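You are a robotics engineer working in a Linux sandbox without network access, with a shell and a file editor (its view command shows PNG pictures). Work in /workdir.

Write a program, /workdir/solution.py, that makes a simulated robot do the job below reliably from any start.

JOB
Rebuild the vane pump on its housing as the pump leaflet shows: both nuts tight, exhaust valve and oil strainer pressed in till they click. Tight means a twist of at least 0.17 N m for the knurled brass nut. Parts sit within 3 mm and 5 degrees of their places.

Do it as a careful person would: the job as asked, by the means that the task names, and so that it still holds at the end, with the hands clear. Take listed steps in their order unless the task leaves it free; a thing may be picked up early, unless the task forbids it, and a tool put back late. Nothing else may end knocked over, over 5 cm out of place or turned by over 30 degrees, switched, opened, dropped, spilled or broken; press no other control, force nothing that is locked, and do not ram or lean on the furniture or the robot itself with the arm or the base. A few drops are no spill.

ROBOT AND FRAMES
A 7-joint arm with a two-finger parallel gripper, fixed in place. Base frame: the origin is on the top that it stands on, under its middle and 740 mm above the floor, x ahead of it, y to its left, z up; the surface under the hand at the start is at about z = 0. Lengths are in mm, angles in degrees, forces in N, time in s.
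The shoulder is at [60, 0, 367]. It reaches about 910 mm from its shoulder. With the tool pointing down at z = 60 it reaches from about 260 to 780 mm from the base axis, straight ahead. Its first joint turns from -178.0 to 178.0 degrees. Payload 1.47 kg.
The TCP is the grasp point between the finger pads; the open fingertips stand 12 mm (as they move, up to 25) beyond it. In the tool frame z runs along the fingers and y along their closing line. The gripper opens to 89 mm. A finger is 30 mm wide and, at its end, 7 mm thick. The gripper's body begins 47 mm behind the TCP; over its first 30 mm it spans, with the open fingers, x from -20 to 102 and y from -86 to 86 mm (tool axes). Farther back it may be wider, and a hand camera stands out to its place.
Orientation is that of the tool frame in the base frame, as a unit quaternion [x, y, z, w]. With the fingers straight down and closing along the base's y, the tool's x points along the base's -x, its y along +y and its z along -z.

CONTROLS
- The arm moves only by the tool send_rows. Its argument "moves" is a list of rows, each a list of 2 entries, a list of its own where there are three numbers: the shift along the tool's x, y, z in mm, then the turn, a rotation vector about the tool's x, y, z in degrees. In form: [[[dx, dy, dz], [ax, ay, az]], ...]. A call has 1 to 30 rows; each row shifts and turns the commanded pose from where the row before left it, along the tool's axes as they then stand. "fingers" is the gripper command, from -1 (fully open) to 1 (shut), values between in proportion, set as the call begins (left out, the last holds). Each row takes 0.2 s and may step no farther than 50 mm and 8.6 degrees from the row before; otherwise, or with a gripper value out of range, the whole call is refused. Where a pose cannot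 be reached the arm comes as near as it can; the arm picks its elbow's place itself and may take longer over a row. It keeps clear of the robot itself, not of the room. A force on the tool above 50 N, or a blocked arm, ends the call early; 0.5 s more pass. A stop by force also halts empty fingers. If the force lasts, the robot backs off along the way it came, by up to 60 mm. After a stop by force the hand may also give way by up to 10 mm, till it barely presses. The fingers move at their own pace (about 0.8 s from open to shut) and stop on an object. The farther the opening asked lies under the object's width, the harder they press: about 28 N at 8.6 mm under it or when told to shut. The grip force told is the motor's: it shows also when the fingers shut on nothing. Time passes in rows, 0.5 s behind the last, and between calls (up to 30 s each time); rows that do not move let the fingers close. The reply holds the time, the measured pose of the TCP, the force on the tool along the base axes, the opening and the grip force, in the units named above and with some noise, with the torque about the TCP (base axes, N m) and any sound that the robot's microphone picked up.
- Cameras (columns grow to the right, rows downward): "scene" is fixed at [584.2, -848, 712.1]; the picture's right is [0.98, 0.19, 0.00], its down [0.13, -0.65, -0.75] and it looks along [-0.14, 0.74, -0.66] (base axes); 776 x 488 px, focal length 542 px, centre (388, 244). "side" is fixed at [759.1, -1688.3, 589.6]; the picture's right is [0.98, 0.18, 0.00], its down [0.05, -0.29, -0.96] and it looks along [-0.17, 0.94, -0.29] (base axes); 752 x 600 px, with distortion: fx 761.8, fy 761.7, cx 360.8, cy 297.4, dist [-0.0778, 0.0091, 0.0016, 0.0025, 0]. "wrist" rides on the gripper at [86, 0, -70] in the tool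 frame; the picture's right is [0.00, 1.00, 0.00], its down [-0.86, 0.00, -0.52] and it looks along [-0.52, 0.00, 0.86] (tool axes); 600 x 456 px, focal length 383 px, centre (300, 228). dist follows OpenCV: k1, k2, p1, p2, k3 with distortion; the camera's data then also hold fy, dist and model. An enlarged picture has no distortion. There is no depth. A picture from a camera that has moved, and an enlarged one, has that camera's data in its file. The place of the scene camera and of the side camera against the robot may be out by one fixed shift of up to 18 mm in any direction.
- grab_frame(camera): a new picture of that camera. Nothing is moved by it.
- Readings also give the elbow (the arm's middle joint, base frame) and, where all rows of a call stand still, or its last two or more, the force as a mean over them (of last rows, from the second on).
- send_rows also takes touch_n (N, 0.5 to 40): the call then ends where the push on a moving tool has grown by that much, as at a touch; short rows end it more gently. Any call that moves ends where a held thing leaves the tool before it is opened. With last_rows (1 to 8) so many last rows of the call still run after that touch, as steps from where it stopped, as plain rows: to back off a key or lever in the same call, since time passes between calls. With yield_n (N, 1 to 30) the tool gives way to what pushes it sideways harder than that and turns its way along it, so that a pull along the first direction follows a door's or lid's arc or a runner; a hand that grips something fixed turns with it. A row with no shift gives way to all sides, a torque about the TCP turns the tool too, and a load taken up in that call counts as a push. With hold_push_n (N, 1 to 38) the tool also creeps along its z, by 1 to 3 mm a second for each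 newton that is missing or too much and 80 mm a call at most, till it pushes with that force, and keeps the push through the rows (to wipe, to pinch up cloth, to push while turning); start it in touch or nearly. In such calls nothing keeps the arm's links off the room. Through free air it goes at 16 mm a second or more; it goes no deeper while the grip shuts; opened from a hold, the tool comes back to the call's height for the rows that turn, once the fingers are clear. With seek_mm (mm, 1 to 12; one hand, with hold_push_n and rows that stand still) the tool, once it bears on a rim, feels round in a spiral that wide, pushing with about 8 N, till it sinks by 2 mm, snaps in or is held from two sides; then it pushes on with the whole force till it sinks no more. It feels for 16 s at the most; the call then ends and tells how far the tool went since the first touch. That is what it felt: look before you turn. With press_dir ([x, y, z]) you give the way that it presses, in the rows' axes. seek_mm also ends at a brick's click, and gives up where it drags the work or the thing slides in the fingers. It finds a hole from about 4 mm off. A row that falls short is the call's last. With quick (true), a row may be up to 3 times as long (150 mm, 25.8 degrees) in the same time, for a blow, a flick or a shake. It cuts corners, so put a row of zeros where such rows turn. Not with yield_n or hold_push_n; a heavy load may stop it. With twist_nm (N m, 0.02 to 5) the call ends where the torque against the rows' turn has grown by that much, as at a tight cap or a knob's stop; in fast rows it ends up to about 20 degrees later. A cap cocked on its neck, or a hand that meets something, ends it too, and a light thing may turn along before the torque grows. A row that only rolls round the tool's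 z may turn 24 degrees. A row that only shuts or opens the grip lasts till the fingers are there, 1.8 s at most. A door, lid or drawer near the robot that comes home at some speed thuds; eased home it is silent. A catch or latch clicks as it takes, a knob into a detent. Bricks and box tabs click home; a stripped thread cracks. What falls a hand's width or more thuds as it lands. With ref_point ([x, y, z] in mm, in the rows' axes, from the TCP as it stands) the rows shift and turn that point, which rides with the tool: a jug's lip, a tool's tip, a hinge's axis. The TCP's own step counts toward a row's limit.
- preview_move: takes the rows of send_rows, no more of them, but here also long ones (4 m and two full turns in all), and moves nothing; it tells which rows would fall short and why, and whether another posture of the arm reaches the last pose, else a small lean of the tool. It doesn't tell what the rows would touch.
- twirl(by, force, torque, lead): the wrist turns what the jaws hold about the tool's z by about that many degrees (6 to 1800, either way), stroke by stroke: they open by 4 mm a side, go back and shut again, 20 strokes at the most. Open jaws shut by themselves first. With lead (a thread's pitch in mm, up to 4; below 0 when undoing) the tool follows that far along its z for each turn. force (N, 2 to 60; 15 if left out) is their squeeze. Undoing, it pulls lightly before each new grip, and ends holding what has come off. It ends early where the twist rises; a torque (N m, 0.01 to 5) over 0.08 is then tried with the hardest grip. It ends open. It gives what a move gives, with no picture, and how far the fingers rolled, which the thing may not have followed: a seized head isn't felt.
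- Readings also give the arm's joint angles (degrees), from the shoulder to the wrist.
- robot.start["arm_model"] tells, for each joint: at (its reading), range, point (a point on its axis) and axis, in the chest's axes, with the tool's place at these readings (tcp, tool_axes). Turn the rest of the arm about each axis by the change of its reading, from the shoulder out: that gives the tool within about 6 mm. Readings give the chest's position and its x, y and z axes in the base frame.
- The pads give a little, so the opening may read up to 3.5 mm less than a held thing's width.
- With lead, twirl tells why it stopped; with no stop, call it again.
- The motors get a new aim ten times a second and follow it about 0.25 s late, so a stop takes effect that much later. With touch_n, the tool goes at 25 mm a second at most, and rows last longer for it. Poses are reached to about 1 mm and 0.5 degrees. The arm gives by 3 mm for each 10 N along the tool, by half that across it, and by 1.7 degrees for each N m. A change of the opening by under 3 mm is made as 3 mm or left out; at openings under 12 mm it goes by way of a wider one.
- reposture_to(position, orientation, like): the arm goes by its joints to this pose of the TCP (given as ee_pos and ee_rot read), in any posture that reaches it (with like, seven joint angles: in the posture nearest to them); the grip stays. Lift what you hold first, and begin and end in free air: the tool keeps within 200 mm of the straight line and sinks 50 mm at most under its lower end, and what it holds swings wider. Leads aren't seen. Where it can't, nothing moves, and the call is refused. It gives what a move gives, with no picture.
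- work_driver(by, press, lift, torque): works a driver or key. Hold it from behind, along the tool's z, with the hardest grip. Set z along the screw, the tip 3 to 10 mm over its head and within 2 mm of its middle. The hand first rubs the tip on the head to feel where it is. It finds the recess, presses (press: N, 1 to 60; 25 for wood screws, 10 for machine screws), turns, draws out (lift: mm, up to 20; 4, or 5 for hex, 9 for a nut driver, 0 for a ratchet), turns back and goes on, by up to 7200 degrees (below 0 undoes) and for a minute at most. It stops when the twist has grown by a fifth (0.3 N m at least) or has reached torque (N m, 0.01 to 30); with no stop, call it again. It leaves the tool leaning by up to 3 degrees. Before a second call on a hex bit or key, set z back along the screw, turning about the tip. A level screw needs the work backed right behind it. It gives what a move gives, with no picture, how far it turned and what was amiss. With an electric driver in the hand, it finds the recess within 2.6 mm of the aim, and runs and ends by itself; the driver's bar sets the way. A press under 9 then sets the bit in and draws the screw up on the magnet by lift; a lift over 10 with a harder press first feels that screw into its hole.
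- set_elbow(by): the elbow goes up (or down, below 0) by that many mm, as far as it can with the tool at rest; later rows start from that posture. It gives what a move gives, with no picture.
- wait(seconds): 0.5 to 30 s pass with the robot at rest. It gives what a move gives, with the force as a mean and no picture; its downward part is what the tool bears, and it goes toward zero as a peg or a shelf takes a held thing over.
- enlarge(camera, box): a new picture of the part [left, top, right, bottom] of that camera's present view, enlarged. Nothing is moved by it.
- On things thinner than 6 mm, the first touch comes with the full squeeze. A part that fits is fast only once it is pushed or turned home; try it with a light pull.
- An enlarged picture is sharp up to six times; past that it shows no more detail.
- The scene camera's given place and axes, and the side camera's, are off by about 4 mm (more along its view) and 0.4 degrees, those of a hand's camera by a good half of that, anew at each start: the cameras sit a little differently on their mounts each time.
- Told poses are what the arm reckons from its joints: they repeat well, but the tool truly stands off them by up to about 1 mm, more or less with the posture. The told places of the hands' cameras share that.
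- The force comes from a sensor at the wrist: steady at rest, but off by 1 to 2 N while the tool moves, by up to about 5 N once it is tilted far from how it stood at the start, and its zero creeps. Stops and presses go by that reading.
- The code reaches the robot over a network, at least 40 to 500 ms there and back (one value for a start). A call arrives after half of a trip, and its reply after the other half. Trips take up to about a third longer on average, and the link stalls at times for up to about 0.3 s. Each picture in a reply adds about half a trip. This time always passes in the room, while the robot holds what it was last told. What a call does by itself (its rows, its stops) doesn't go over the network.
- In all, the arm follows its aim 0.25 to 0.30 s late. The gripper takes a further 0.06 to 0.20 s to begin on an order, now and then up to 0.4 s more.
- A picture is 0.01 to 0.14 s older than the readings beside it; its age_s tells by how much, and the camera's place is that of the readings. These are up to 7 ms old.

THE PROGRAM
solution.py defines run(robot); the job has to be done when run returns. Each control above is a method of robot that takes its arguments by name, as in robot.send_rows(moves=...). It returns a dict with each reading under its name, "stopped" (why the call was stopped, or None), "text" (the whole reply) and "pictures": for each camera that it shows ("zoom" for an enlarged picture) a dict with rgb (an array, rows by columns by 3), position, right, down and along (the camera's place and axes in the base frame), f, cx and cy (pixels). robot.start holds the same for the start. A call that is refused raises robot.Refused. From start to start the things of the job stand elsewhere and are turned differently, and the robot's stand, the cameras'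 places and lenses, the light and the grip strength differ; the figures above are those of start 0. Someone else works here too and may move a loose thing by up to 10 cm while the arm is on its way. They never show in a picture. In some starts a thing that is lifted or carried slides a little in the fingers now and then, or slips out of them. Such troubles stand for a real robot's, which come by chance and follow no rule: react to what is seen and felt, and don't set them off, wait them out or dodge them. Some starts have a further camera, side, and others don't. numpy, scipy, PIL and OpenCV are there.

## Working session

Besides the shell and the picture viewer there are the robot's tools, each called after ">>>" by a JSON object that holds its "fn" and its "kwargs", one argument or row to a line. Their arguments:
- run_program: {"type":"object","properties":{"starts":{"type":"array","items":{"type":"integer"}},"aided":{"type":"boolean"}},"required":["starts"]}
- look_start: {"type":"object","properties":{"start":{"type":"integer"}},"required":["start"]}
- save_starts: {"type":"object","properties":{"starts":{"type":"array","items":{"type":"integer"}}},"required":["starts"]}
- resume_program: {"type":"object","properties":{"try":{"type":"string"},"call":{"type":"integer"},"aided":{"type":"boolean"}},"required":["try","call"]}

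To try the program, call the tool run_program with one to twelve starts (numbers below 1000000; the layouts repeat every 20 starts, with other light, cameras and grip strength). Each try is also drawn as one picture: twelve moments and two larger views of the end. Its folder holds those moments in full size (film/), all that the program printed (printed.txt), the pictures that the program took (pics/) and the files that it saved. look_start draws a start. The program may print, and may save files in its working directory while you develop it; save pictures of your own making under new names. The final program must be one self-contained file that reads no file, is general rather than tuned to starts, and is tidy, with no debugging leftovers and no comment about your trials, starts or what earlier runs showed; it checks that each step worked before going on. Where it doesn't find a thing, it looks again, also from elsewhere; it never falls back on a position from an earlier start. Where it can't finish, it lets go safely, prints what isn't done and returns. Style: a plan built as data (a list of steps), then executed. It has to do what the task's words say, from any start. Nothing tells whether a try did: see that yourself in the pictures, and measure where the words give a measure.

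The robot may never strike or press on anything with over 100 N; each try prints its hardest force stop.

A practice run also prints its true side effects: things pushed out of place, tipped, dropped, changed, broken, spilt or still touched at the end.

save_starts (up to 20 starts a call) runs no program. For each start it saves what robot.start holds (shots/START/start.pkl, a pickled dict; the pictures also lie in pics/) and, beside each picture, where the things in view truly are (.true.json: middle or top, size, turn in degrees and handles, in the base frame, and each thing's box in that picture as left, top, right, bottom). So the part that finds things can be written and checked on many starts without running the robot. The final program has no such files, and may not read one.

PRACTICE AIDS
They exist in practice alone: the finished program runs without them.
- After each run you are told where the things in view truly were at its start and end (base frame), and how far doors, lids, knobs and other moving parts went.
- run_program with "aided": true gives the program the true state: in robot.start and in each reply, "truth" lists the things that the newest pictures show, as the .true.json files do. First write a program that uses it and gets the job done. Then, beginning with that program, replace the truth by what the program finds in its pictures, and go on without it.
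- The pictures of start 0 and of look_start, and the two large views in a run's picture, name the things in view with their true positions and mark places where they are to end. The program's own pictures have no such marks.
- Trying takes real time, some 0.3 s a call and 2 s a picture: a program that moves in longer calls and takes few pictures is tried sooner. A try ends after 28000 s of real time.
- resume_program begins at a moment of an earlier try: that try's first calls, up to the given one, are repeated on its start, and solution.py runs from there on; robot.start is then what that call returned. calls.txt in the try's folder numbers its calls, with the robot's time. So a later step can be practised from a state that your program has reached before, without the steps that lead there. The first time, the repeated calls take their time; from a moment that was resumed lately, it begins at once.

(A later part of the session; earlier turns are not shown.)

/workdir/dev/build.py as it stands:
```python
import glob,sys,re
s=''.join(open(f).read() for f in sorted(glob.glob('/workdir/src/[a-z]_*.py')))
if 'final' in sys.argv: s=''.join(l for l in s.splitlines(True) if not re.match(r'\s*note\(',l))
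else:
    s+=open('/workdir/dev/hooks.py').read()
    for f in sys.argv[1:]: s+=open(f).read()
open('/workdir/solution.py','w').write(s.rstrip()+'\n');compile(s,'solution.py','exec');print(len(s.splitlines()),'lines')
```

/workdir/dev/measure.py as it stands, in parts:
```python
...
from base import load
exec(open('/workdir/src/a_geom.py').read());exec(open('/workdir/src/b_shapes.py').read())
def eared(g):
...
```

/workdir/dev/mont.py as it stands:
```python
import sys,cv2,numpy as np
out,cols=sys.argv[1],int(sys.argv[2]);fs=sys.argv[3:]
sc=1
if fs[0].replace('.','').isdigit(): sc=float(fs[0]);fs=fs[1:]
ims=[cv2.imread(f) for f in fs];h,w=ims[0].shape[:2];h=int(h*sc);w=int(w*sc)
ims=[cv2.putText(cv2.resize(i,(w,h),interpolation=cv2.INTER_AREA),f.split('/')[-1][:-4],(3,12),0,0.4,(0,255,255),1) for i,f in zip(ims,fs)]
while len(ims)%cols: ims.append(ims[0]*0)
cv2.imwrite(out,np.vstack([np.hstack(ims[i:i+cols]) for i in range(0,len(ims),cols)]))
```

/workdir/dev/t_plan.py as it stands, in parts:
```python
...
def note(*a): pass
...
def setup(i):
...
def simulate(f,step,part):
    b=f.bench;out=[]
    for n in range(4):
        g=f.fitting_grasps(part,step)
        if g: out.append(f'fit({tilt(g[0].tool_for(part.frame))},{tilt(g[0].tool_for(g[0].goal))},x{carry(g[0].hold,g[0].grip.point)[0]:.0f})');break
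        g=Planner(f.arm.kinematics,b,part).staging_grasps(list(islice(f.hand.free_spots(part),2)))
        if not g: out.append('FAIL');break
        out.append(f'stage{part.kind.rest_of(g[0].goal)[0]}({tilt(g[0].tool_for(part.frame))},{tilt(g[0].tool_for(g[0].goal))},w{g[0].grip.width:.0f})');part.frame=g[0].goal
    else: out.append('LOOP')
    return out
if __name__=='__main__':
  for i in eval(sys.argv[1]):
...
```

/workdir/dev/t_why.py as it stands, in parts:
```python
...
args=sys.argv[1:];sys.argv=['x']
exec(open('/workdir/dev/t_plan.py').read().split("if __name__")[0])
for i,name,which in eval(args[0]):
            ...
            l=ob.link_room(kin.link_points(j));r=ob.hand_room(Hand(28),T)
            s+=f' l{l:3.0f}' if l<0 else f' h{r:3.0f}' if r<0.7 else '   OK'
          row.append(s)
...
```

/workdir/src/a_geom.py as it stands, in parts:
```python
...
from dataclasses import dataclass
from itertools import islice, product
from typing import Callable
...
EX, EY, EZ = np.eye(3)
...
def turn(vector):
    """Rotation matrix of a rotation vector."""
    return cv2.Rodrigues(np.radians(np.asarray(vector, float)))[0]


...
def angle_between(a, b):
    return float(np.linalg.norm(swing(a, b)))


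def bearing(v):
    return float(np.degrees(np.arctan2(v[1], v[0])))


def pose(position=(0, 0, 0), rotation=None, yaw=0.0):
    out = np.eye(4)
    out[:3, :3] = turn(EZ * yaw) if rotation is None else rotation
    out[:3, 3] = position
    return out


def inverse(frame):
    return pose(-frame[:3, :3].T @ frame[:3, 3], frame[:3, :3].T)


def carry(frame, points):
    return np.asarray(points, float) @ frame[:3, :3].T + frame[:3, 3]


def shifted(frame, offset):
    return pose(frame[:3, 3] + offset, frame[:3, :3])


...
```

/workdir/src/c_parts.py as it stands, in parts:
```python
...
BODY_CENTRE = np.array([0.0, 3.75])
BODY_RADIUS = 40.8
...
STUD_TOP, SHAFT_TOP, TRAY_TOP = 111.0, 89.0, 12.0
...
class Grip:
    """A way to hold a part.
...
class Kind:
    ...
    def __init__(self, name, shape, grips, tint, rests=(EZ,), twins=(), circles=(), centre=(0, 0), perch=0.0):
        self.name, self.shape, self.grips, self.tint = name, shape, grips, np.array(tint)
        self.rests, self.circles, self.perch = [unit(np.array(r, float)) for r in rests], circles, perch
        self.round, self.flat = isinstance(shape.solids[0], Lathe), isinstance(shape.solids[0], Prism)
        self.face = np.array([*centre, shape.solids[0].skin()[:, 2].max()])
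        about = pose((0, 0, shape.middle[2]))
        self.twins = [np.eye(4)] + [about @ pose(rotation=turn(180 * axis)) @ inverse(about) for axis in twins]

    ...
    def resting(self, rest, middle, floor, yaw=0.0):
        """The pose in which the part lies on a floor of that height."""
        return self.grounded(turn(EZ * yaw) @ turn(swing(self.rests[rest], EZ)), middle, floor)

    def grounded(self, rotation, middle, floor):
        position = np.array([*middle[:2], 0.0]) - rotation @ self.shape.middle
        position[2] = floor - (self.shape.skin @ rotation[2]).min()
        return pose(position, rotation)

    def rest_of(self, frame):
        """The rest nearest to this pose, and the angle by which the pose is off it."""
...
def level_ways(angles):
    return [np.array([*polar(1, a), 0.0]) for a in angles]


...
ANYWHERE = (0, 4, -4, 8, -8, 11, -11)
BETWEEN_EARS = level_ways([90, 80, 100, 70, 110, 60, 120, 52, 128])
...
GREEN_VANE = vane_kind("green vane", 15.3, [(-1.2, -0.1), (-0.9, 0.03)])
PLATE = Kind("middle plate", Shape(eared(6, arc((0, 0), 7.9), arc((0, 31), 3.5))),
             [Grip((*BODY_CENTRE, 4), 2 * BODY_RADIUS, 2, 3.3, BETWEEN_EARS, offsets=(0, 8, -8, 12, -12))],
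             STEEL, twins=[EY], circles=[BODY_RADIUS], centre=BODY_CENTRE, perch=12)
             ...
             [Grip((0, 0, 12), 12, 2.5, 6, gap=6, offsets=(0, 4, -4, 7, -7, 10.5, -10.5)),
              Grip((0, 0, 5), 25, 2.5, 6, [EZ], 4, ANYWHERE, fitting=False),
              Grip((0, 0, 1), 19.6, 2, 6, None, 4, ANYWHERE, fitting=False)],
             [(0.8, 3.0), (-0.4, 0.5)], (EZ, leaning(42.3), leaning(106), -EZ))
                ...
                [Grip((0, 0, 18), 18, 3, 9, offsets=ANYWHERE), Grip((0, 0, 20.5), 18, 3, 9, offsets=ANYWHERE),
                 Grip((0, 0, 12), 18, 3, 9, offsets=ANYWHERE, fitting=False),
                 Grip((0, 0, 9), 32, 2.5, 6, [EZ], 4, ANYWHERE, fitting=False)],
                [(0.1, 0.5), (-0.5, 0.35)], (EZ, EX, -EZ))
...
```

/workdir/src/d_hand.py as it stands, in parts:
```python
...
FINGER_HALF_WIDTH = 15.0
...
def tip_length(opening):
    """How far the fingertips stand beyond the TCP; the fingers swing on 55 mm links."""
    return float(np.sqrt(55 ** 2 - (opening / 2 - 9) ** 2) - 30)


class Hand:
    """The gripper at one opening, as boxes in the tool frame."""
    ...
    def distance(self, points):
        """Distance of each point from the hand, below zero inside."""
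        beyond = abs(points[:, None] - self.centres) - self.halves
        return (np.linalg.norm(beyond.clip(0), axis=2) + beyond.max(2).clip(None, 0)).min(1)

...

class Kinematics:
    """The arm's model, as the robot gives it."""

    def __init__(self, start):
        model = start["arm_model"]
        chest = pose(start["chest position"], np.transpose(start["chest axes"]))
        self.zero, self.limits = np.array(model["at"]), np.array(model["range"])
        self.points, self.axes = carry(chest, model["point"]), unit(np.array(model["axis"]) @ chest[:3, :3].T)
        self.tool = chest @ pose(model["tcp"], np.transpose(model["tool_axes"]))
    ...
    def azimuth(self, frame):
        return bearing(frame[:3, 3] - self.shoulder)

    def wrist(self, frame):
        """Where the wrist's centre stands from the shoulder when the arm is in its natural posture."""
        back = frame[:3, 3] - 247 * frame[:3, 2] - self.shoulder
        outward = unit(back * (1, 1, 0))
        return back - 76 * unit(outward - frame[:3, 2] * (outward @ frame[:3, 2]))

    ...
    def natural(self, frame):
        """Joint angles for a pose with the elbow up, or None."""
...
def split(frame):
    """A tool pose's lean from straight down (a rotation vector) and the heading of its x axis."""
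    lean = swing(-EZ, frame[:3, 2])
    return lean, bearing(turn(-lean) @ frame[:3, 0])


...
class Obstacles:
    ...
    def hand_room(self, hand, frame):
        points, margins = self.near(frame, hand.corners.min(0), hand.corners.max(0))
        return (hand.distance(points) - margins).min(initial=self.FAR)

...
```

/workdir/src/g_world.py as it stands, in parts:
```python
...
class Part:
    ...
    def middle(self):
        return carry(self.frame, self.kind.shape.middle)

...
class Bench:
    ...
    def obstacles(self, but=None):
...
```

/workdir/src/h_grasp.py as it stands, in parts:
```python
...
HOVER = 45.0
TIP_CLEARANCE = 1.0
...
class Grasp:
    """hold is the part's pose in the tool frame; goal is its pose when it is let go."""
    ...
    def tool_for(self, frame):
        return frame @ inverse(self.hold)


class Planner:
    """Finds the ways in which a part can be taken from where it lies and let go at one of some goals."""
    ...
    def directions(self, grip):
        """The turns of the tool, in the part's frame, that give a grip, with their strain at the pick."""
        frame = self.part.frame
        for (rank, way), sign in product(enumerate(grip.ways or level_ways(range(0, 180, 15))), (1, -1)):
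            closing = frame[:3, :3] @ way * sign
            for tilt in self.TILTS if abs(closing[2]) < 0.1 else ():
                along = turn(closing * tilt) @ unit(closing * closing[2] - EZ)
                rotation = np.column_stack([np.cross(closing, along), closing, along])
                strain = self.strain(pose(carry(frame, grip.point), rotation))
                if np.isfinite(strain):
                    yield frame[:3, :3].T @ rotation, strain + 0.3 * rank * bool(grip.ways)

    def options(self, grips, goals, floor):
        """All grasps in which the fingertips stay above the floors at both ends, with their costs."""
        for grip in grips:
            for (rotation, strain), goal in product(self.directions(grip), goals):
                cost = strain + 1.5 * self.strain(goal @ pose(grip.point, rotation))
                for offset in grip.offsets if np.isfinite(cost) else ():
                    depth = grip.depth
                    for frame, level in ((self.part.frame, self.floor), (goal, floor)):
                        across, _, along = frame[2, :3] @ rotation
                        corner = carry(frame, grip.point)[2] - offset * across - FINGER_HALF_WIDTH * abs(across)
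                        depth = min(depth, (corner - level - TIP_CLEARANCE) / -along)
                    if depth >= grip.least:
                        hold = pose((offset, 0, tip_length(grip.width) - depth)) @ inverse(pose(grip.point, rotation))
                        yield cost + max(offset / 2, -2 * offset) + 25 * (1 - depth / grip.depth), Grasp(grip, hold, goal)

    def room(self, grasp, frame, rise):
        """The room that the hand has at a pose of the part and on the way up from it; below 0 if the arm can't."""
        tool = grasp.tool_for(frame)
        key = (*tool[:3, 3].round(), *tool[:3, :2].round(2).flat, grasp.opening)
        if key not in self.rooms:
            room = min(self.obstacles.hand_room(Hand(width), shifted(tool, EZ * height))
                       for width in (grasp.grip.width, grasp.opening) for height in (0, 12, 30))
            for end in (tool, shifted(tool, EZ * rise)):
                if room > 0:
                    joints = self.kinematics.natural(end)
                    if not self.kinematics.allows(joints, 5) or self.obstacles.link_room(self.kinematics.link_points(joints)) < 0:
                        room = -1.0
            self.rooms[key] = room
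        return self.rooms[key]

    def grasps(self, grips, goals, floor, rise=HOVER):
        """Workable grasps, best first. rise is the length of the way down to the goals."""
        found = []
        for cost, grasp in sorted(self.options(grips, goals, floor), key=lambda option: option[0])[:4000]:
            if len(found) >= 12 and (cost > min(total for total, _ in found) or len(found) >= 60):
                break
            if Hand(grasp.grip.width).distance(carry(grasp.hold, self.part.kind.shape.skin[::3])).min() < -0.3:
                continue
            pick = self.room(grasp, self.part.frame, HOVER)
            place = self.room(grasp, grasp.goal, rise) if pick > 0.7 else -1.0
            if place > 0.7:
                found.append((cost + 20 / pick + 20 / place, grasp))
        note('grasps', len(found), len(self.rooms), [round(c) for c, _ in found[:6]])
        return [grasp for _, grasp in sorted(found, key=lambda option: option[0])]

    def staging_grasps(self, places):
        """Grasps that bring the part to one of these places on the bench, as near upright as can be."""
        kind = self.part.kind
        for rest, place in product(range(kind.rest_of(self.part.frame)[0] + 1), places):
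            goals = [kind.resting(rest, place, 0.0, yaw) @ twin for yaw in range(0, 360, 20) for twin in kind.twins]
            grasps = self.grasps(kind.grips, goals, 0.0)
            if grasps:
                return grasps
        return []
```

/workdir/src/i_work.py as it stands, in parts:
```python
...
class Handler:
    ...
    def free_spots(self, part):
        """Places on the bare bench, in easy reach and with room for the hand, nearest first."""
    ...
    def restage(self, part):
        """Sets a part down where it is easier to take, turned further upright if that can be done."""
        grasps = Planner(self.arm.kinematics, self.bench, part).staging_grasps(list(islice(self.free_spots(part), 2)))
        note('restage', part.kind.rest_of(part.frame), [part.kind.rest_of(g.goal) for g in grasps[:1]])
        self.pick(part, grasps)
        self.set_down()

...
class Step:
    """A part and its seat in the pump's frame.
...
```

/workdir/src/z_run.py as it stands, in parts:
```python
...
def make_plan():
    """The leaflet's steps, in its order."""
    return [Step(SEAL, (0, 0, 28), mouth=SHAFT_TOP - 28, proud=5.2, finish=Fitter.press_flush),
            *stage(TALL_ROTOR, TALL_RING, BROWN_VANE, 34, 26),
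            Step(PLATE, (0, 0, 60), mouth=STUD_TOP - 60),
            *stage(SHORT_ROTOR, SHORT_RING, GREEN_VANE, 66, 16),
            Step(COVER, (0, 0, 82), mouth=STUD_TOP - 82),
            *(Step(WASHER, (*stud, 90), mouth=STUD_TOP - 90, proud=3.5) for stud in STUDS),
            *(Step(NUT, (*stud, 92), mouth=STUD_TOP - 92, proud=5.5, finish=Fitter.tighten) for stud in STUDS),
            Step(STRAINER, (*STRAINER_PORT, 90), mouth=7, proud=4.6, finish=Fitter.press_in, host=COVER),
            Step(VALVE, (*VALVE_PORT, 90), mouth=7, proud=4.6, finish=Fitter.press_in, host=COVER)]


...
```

```bash
cd /workdir && python3 - <<'E'
import re
p='src/h_grasp.py';s=open(p).read()
old=s[s.index("    def options(self, grips, goals, floor):"):s.index("    def room(self, grasp, frame, rise):")]
new='''    def options(self, grips, goals, floor):
        """All grasps in which the fingertips stay above the floors at both ends, with their costs."""
        for grip in grips:
            offsets = np.array(grip.offsets, float)
            for rotation, strain in self.directions(grip):
                fingers = pose(grip.point, rotation)
                hold = pose(EZ * tip_length(grip.width)) @ inverse(fingers)
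                for goal in goals:
                    cost, depths = strain + 1.5 * self.strain(goal @ fingers), grip.depth
                    if not np.isfinite(cost):
                        continue
                    for frame, level in ((self.part.frame, self.floor), (goal, floor)):
                        across, _, along, height = frame[2] @ fingers
                        corners = height - offsets * across - FINGER_HALF_WIDTH * abs(across)
                        depths = np.minimum(depths, (corners - level - TIP_CLEARANCE) / -along)
                    for offset, depth in zip(offsets, depths):
                        if depth >= grip.least:
                            yield (cost + max(offset / 2, -2 * offset) + 25 * (1 - depth / grip.depth),
                                   Grasp(grip, shifted(hold, (offset, 0, -depth)), goal))

'''
s=s.replace(old,new)
old=s[s.index("            room = min(self.obstacles.hand_room"):s.index("            for end in (tool,")]
new='''            room = np.inf
            for height, width in product((0, 12, 30), (grasp.opening, grasp.grip.width)):
                if room > 0:
                    room = min(room, self.obstacles.hand_room(hand_at(width), shifted(tool, EZ * height)))
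'''
s=s.replace(old,new)
old=s[s.index("        for cost, grasp in sorted(self.options"):s.index("        note('grasps'")]
new='''        for cost, grasp in sorted(self.options(grips, goals, floor), key=lambda option: option[0]):
            if len(found) >= 12 and (cost > min(total for total, _ in found) or len(found) >= 60):
                break
            pick = self.room(grasp, self.part.frame, HOVER)
            place = self.room(grasp, grasp.goal, rise) if pick > 0.7 else -1.0
            if place > 0.7 and hand_at(grasp.grip.width).distance(carry(grasp.hold, skin)).min() > -0.3:
                found.append((cost + 20 / pick + 20 / place, grasp))
'''
s=s.replace(old,new).replace('''        found = []
        for cost, grasp''','''        found, skin = [], self.part.kind.shape.skin[::3]
        for cost, grasp''')
old=s[s.index("    def staging_grasps"):]
new='''    def rough_grips(self):
        """Grips of a lying round part by its two outermost points in any level direction."""
        frame, skin = self.part.frame, self.part.kind.shape.skin
        for way in level_ways(range(0, 180, 6)) @ frame[:3, :3]:
            extent = skin @ way
            ends = [skin[abs(extent - end) < 0.3].mean(0) for end in (extent.min(), extent.max())]
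            if angle_between(way, ends[1] - ends[0]) < 20:
                yield Grip(np.mean(ends, 0), np.ptp(extent), 3, 7, [way], 3.5, (0, 4, -4, 7, -7, 9, -9))

    def staging_grasps(self, places):
        """Grasps that bring the part to one of these places on the bench, as near upright as can be."""
        kind = self.part.kind
        rest = kind.rest_of(self.part.frame)[0]
        choices = [(kind.grips, [kind.resting(other, places[0], 0.0) @ twin for twin in kind.twins]) for other in range(rest)]
        choices += [(grips, [self.part.frame]) for grips in (kind.grips, list(self.rough_grips()) * kind.round)]
        for (grips, frames), place in product(choices, places):
            goals = [kind.grounded(turn(EZ * yaw) @ frame[:3, :3], place, 0.0) for yaw in range(0, 360, 20) for frame in frames]
            grasps = self.grasps(grips, goals, 0.0)
            if grasps:
                return grasps
        return []


'''
s=s.replace(old,new)
open(p,'w').write(s)
p='src/d_hand.py';s=open(p).read()
s=s.replace('''class Kinematics:''','''hand_at = lru_cache(64)(Hand)


class Kinematics:''')
open(p,'w').write(s)
p='src/a_geom.py';s=open(p).read()
s=s.replace("from itertools","from functools import lru_cache\nfrom itertools");open(p,'w').write(s)
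for p in ('src/f_arm.py','src/g_world.py','src/i_work.py'):
    s=open(p).read();s=re.sub(r'\bHand\(','hand_at(',s);open(p,'w').write(s)
p='src/c_parts.py';s=open(p).read()
s=s.replace("[Grip((*BODY_CENTRE, 4), 2 * BODY_RADIUS, 2, 3.3, BETWEEN_EARS, offsets=(0, 8, -8, 12, -12))]","[Grip((*BODY_CENTRE, 4), 2 * BODY_RADIUS, 1.8, 4.5, BETWEEN_EARS, offsets=ANYWHERE + (12.5, -12.5))]")
s=s.replace("              Grip((0, 0, 5), 25, 2.5, 6, [EZ], 4, ANYWHERE, fitting=False),\n","")
s=s.replace(""", offsets=ANYWHERE, fitting=False),
                 Grip((0, 0, 9), 32, 2.5, 6, [EZ], 4, ANYWHERE, fitting=False)],""",", offsets=ANYWHERE, fitting=False)],")
open(p,'w').write(s)
p='src/z_run.py';s=open(p).read()
s=s.replace("Step(PLATE, (0, 0, 60), mouth=STUD_TOP - 60)","Step(PLATE, (0, 0, 60), mouth=STUD_TOP - 60, proud=2)");open(p,'w').write(s)
E
sed -n '/def directions/,/yield frame/p' src/h_grasp.py >/dev/null
(OMP_NUM_THREADS=1 python3 dev/t_plan.py '(2,5,8)' > /tmp/a.txt 2>&1 &  OMP_NUM_THREADS=1 python3 dev/t_plan.py '(7,14,17)' > /tmp/b.txt 2>&1; wait); cat /tmp/a.txt /tmp/b.txt
```

```text
2 | 14s | middle plate@775:fit(24,24,x-11) | green vane@802:FAIL | knurled nut@255:fit(16,16,x0) | oil strainer@385:fit(64,26,x11) | exhaust valve@385:stage1(8,56,w20)>fit(40,2,x0)
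5 | 17s | tall ring@163:stage0(16,16,w13)>fit(0,0,x0) | green vane@354:fit(16,16,x11) | oil strainer@788:FAIL | exhaust valve@788:stage2(40,40,w21)>stage1(64,0,w20)>fit(8,34,x0)
8 | 14s | middle plate@797:fit(32,32,x-12) | oil strainer@581:fit(64,26,x11) | exhaust valve@581:stage1(64,0,w20)>fit(40,2,x0)
7 | 13s | middle plate@802:fit(32,32,x-12) | oil strainer@808:FAIL | exhaust valve@808:FAIL
14 | 17s | tall rotor@174:fit(16,16,x0) | tall ring@188:fit(16,16,x0) | middle plate@754:fit(16,16,x-4) | oil strainer@810:stage1(40,40,w18)>fit(32,58,x8) | exhaust valve@810:stage2(40,40,w25)>stage1(64,0,w20)>fit(32,10,x4)
17 | 20s | middle plate@788:fit(24,24,x-11) | green vane@505:stage0(0,0,w20)>fit(8,8,x8) | green vane@529:stage1(24,24,w20)>stage1(0,0,w20)>stage1(0,0,w20)>stage1(0,0,w20)>LOOP | oil strainer@577:fit(64,26,x-11) | exhaust valve@577:stage1(64,0,w20)>fit(8,34,x0)
```

```bash
cd /workdir && cat > /tmp/d.py <<'E'
import sys
sys.argv=['x']
exec(open('/workdir/dev/t_plan.py').read().split("if __name__")[0])
f,plan=setup(2);b=f.bench;kin=f.arm.kinematics;K=GREEN_VANE
order=[s.kind for s in plan];b.loose=[p for p in b.loose if order.index(p.kind)>=order.index(K)]
part=sorted([p for p in b.loose if p.kind is K],key=lambda p:np.linalg.norm(p.middle[:2]-(60,0)))[-1]
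print(list(islice(f.hand.free_spots(part),2)))
P=Planner(kin,b,part)
for g in K.grips: print(g.point,g.width,[(round(s)) for r,s in P.directions(g)])
place=next(f.hand.free_spots(part))
goals=[K.grounded(turn(EZ*y)@part.frame[:3,:3],place,0.) for y in range(0,360,20)]
o=sorted(P.options(K.grips,goals,0.),key=lambda o:o[0]);print(len(o))
print(Counter((round(P.room(g,part.frame,45),1),round(P.room(g,g.goal,45),1)) for c,g in o).most_common(8))
g=o[0][1];T=g.tool_for(part.frame);print(kin.natural(T),np.linalg.norm(kin.wrist(T)),P.obstacles.hand_room(Hand(26),T),kin.limits)
E
OMP_NUM_THREADS=1 python3 /tmp/d.py
```

```text
[array([582.  ,  83.98,   0.  ]), array([588.  ,  -6.02,   0.  ])]
[ 0.   0.  11.8] 5 []
[0.   0.   7.65] 5 []
[0.   0.   7.65] 15.3 []
[ 0. -2.  4.] 20 []
[ 0.   -2.    7.65] 20 []
[ 0.  -2.  11.3] 20 []
[0. 2. 4.] 20 []
[0.   2.   7.65] 20 []
[ 0.   2.  11.3] 20 []
0
[]Traceback (most recent call last):
  File "/tmp/d.py", line 14, in <module>
    g=o[0][1];T=g.tool_for(part.frame);print(kin.natural(T),np.linalg.norm(kin.wrist(T)),P.obstacles.hand_room(Hand(26),T),kin.limits)
      ~^^^
IndexError: list index out of range
```

```bash
cd /workdir && python3 - <<'E'
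p='src/h_grasp.py';s=open(p).read()
s=s.replace("strain = self.strain(pose(carry(frame, grip.point), rotation))","strain = self.strain(pose(carry(frame, grip.point) - along * (tip_length(grip.width) - grip.least), rotation))")
old=s[s.index("        choices = [(kind.grips, [kind.resting"):s.index("            grasps = self.grasps(grips, goals, 0.0)")]
new='''        choices = [(kind.grips, [kind.resting(other, (0, 0), 0.0) @ twin for twin in kind.twins], drop)
                   for other in range(kind.stemmed, rest) for drop in (0.0, 4.5)]
        choices += [(grips, [self.part.frame], 0.0) for grips in (kind.grips, list(self.rough_grips()) * kind.round)]
        for (grips, frames, drop), place in product(choices, places):
            goals = [kind.grounded(turn(EZ * yaw) @ frame[:3, :3], place, drop) for yaw in range(0, 360, 20) for frame in frames]
'''
s=s.replace(old,new)
s=s.replace("if angle_between(way, ends[1] - ends[0]) < 20:","if angle_between(way, ends[1] - ends[0]) < 25:")
open(p,'w').write(s)
p='src/c_parts.py';s=open(p).read()
s=s.replace("        self.face = np.array(","        self.stemmed = bool(shape.skin[:, 2].min() < 0)\n        self.face = np.array(")
open(p,'w').write(s)
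p='dev/t_plan.py';s=open(p).read()
s=s.replace("part.frame=g[0].goal","part.frame=part.kind.grounded(g[0].goal[:3,:3],carry(g[0].goal,part.kind.shape.middle),0.)");open(p,'w').write(s)
E
(OMP_NUM_THREADS=1 python3 dev/t_plan.py 'range(0,10)' > /tmp/a.txt 2>&1 &  OMP_NUM_THREADS=1 python3 dev/t_plan.py 'range(10,20)' > /tmp/b.txt 2>&1; wait); cat /tmp/a.txt /tmp/b.txt | sed 's/exhaust //; s/oil //; s/middle //;s/knurled //g;s/green /g/g'
```

```text
0 | 18s | tall ring@162:stage0(16,16,w13)>fit(0,0,x0) | strainer@690:fit(64,26,x11) | valve@690:stage1(8,56,w20)>fit(40,2,x0)
1 | 22s | tall rotor@159:fit(24,24,x0) | short rotor@236:fit(24,24,x0) | gvane@379:stage0(0,0,w5)>fit(8,8,x8) | strainer@579:fit(64,26,x11) | valve@579:stage1(56,8,w20)>fit(40,2,x0)
2 | 16s | plate@775:fit(24,24,x12) | gvane@802:stage0(40,40,w20)>fit(8,8,x8) | nut@255:fit(16,16,x0) | strainer@385:fit(64,26,x11) | valve@385:stage1(8,56,w20)>fit(40,2,x0)
3 | 19s | tall rotor@141:fit(24,24,x0) | strainer@281:stage1(0,0,w18)>fit(40,50,x-8) | valve@281:stage1(0,64,w12)>fit(40,2,x0)
4 | 22s | tall rotor@196:fit(16,16,x0) | gvane@320:stage0(8,8,w20)>fit(8,8,x11) | nut@147:fit(24,24,x0) | strainer@725:stage1(8,8,w18)>fit(56,34,x11) | valve@725:stage1(8,56,w20)>fit(40,2,x0)
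5 | 23s | tall ring@163:stage0(16,16,w13)>fit(0,0,x0) | gvane@354:fit(16,16,x11) | strainer@788:stage1(32,32,w28)>fit(64,26,x11) | valve@788:stage2(24,24,w19)>stage1(0,64,w12)>fit(32,10,x4)
6 | 18s | tall ring@198:stage0(8,8,w13)>fit(0,0,x0) | short rotor@253:fit(16,16,x0) | strainer@535:fit(32,58,x8) | valve@535:stage1(56,8,w20)>fit(40,2,x0)
7 | 17s | plate@802:fit(32,32,x-12) | strainer@808:FAIL | valve@808:FAIL
8 | 17s | plate@797:fit(32,32,x-12) | strainer@581:fit(64,26,x11) | valve@581:stage1(64,0,w20)>fit(40,2,x0)
9 | 21s | tall ring@170:fit(16,16,x0) | gvane@439:stage0(0,0,w20)>fit(8,8,x8) | gvane@715:stage0(40,40,w5)>fit(8,8,x11) | strainer@441:fit(48,42,x-11) | valve@441:stage1(0,64,w12)>fit(40,2,x0)
10 | 17s | plate@751:fit(16,16,x12) | gvane@764:fit(16,16,x-11) | strainer@594:fit(64,26,x11) | valve@594:stage1(8,56,w20)>fit(40,2,x0)
11 | 19s | tall rotor@200:fit(16,16,x0) | plate@760:fit(16,16,x-4) | strainer@469:fit(64,26,x11) | valve@469:stage1(64,0,w20)>fit(40,2,x0)
12 | 19s | tall rotor@164:stage0(24,24,w54)>fit(0,0,x0) | short rotor@235:fit(16,16,x0) | strainer@459:fit(64,26,x11) | valve@459:stage1(56,8,w20)>fit(40,2,x0)
13 | 18s | tall ring@191:fit(16,16,x0) | gvane@451:fit(24,24,x11) | gvane@756:fit(24,24,x11) | strainer@428:fit(64,26,x11) | valve@428:stage1(64,0,w20)>fit(24,18,x4)
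14 | 22s | tall rotor@174:fit(16,16,x0) | tall ring@188:fit(16,16,x0) | plate@754:fit(16,16,x-4) | strainer@810:stage1(32,32,w18)>fit(32,58,x8) | valve@810:stage2(32,32,w25)>stage1(64,0,w20)>fit(32,10,x4)
15 | 16s | tall ring@178:fit(16,16,x0) | plate@754:fit(16,16,x-4) | gvane@760:stage0(16,16,w20)>fit(8,8,x8) | strainer@642:stage1(0,0,w18)>fit(24,66,x4) | valve@642:stage1(0,64,w12)>fit(32,10,x4)
16 | 18s | tall rotor@153:fit(40,40,x0) | tall ring@180:fit(16,16,x0) | plate@747:fit(16,16,x12) | strainer@297:fit(24,66,x-4) | valve@297:stage1(0,64,w12)>fit(40,2,x0)
17 | 28s | plate@788:fit(24,24,x-11) | gvane@505:stage0(0,0,w20)>fit(8,8,x8) | gvane@529:stage1(24,24,w20)>stage1(0,0,w20)>stage1(0,0,w20)>stage1(0,0,w20)>LOOP | strainer@577:fit(64,26,x-11) | valve@577:stage1(64,0,w20)>fit(8,34,x0)
18 | 18s | tall ring@173:fit(16,16,x0) | strainer@346:fit(24,66,x-4) | valve@346:stage1(64,0,w20)>fit(40,2,x0)
19 | 19s | tall ring@143:stage0(24,24,w13)>fit(0,0,x0) | strainer@649:fit(64,26,x-11) | valve@649:stage1(0,64,w12)>fit(40,2,x0)
```

```bash
cd /workdir && cat > /tmp/d.py <<'E'
import sys
sys.argv=['x']
exec(open('/workdir/dev/t_plan.py').read().split("if __name__")[0])
f,plan=setup(17);b=f.bench;kin=f.arm.kinematics;K=GREEN_VANE
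order=[s.kind for s in plan];b.loose=[p for p in b.loose if order.index(p.kind)>=order.index(K)]
part=sorted([p for p in b.loose if p.kind is K],key=lambda p:np.linalg.norm(p.middle[:2]-(60,0)))[-1]
place=next(f.hand.free_spots(part));print(place)
part.frame=K.resting(1,place,0,20)
P=Planner(kin,b,part)
goals=[K.resting(0,place,4.5,y)@t for y in range(0,360,20) for t in K.twins]
o=sorted(P.options(K.grips,goals,0.),key=lambda o:o[0]);print(len(o),P.floor)
print(Counter((round(P.room(g,part.frame,45),1),round(P.room(g,g.goal,45),1)) for c,g in o).most_common(8))
print(simulate(f,plan[8],part))
E
OMP_NUM_THREADS=1 python3 /tmp/d.py
```

```text
[  42. -450.    0.]
72 0.0
[((np.float64(25.0), np.float64(25.0)), 54), ((np.float64(25.0), -1.0), 6), ((np.float64(25.0), np.float64(23.2)), 4), ((np.float64(25.0), np.float64(23.9)), 4), ((np.float64(25.0), np.float64(24.8)), 2), ((np.float64(25.0), np.float64(19.4)), 2)]
['stage0(64,26,w20)', 'fit(0,0,x4)']
```

```bash
cd /workdir && python3 - <<'E'
p='src/h_grasp.py';s=open(p).read()
old=s[s.index("    def staging_grasps"):]
new='''    def staging_choices(self, places):
        """Grips and goals for setting the part down: turned further upright, or else as it lies but across the arm."""
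        kind, frame = self.part.kind, self.part.frame
        rest = kind.rest_of(frame)[0]
        for other, drop, place in product(range(kind.stemmed, rest), (0.0, 4.5), places):
            yield kind.grips, [kind.resting(other, place, drop, yaw) @ twin for yaw in range(0, 360, 20) for twin in kind.twins]
        for grips, place in product((kind.grips, list(self.rough_grips()) if kind.round else []), places):
            across = self.kinematics.azimuth(pose(place)) + 90 - bearing(frame[:3, 2])
            yaws = across + np.array([-25, 0, 25, 155, 180, 205]) if rest else range(0, 360, 20)
            if np.linalg.norm(place - self.part.middle) > 50:
                yield grips, [kind.grounded(turn(EZ * yaw) @ frame[:3, :3], place, 0.0) for yaw in yaws]

    def staging_grasps(self, places):
        return next(filter(None, (self.grasps(grips, goals, 0.0) for grips, goals in self.staging_choices(places))), [])


'''
s=s.replace(old,new);open(p,'w').write(s)
for p in('src/i_work.py','dev/t_plan.py'):
    s=open(p).read().replace("free_spots(part), 2)","free_spots(part), 3)").replace("free_spots(part),2)","free_spots(part),3)");open(p,'w').write(s)
s=open('dev/t_why.py').read().replace("range(0,360,20)","eval(args[1]) if args[1:] else range(0,360,20)").replace("else '   OK'","else f' +{min(r,l):3.0f}'");open('dev/t_why.py','w').write(s)
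E
(OMP_NUM_THREADS=1 python3 dev/t_plan.py '(17,14)' > /tmp/a.txt 2>&1 &  OMP_NUM_THREADS=1 python3 dev/t_why.py "[(7,'exhaust valve',0)]" 'range(30,70,4)' > /tmp/b.txt 2>&1; wait); cat /tmp/a.txt /tmp/b.txt; python3 dev/mont.py v/m.png 2 shots/7/pics/000_scene.png shots/5/pics/000_scene.png
```

```text
17 | 21s | middle plate@788:fit(24,24,x-11) | green vane@505:stage0(0,0,w20)>fit(8,8,x8) | green vane@529:stage1(24,24,w20)>stage0(64,26,w20)>fit(8,8,x-11) | oil strainer@577:fit(64,26,x-11) | exhaust valve@577:stage1(64,0,w20)>fit(8,34,x0)
14 | 17s | tall rotor@174:fit(16,16,x0) | tall ring@188:fit(16,16,x0) | middle plate@754:fit(16,16,x-4) | oil strainer@810:stage1(32,32,w18)>fit(56,34,x11) | exhaust valve@810:stage2(32,32,w25)>stage1(64,0,w20)>fit(32,10,x4)
7 exhaust valve [ 468.   -697.      8.64] az -60 axis z 70 x 70
   30     .    .|    .    .|    .    .| h-12 h-12| h-14 h-14| h-17 h-17| h-18 h-18|    j    j
   34     .    .|    .    .|    .    .|    .    .| h-11 h-11| h-14 h-14| h-15 h-15|    j    j
   38     .    .|    .    .|    .    .|    .    .| h -9 h -9| h-11 h-11| h-12 h-12| l-14 l-14
   42     .    .|    .    .|    .    .|    .    .|    .    .| h -8 h -8| h -9 h -9| h-10 h-10
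```

View /workdir/v/m.png

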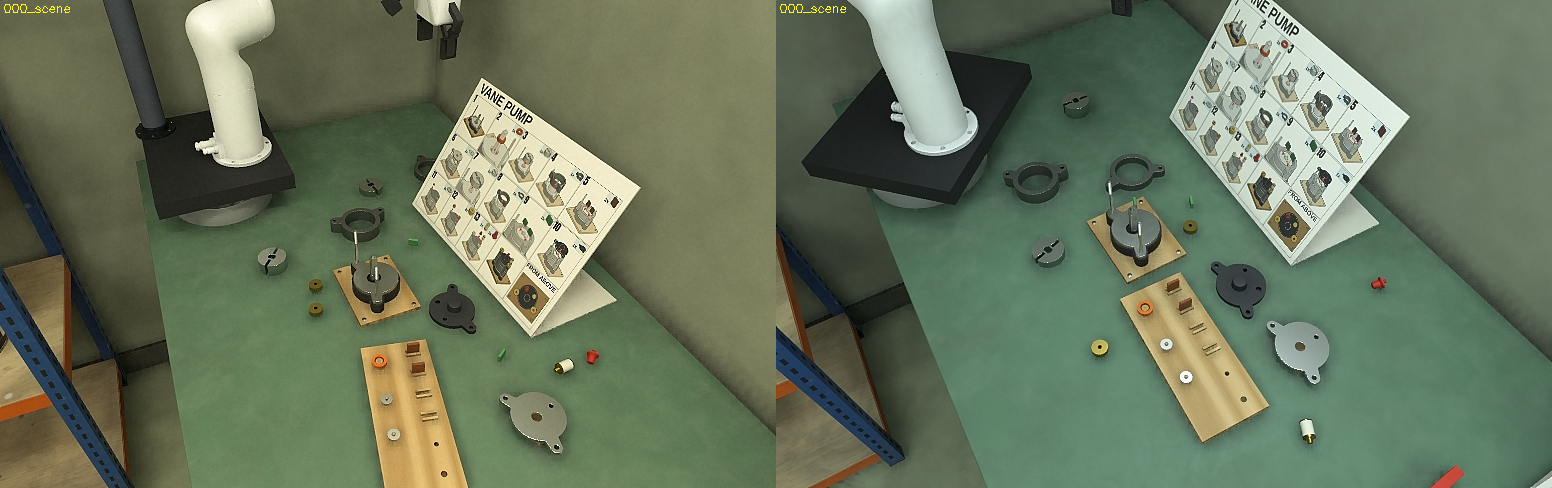

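```bash
cd /workdir
python3 dev/build.py
```

```text
1999 lines
```

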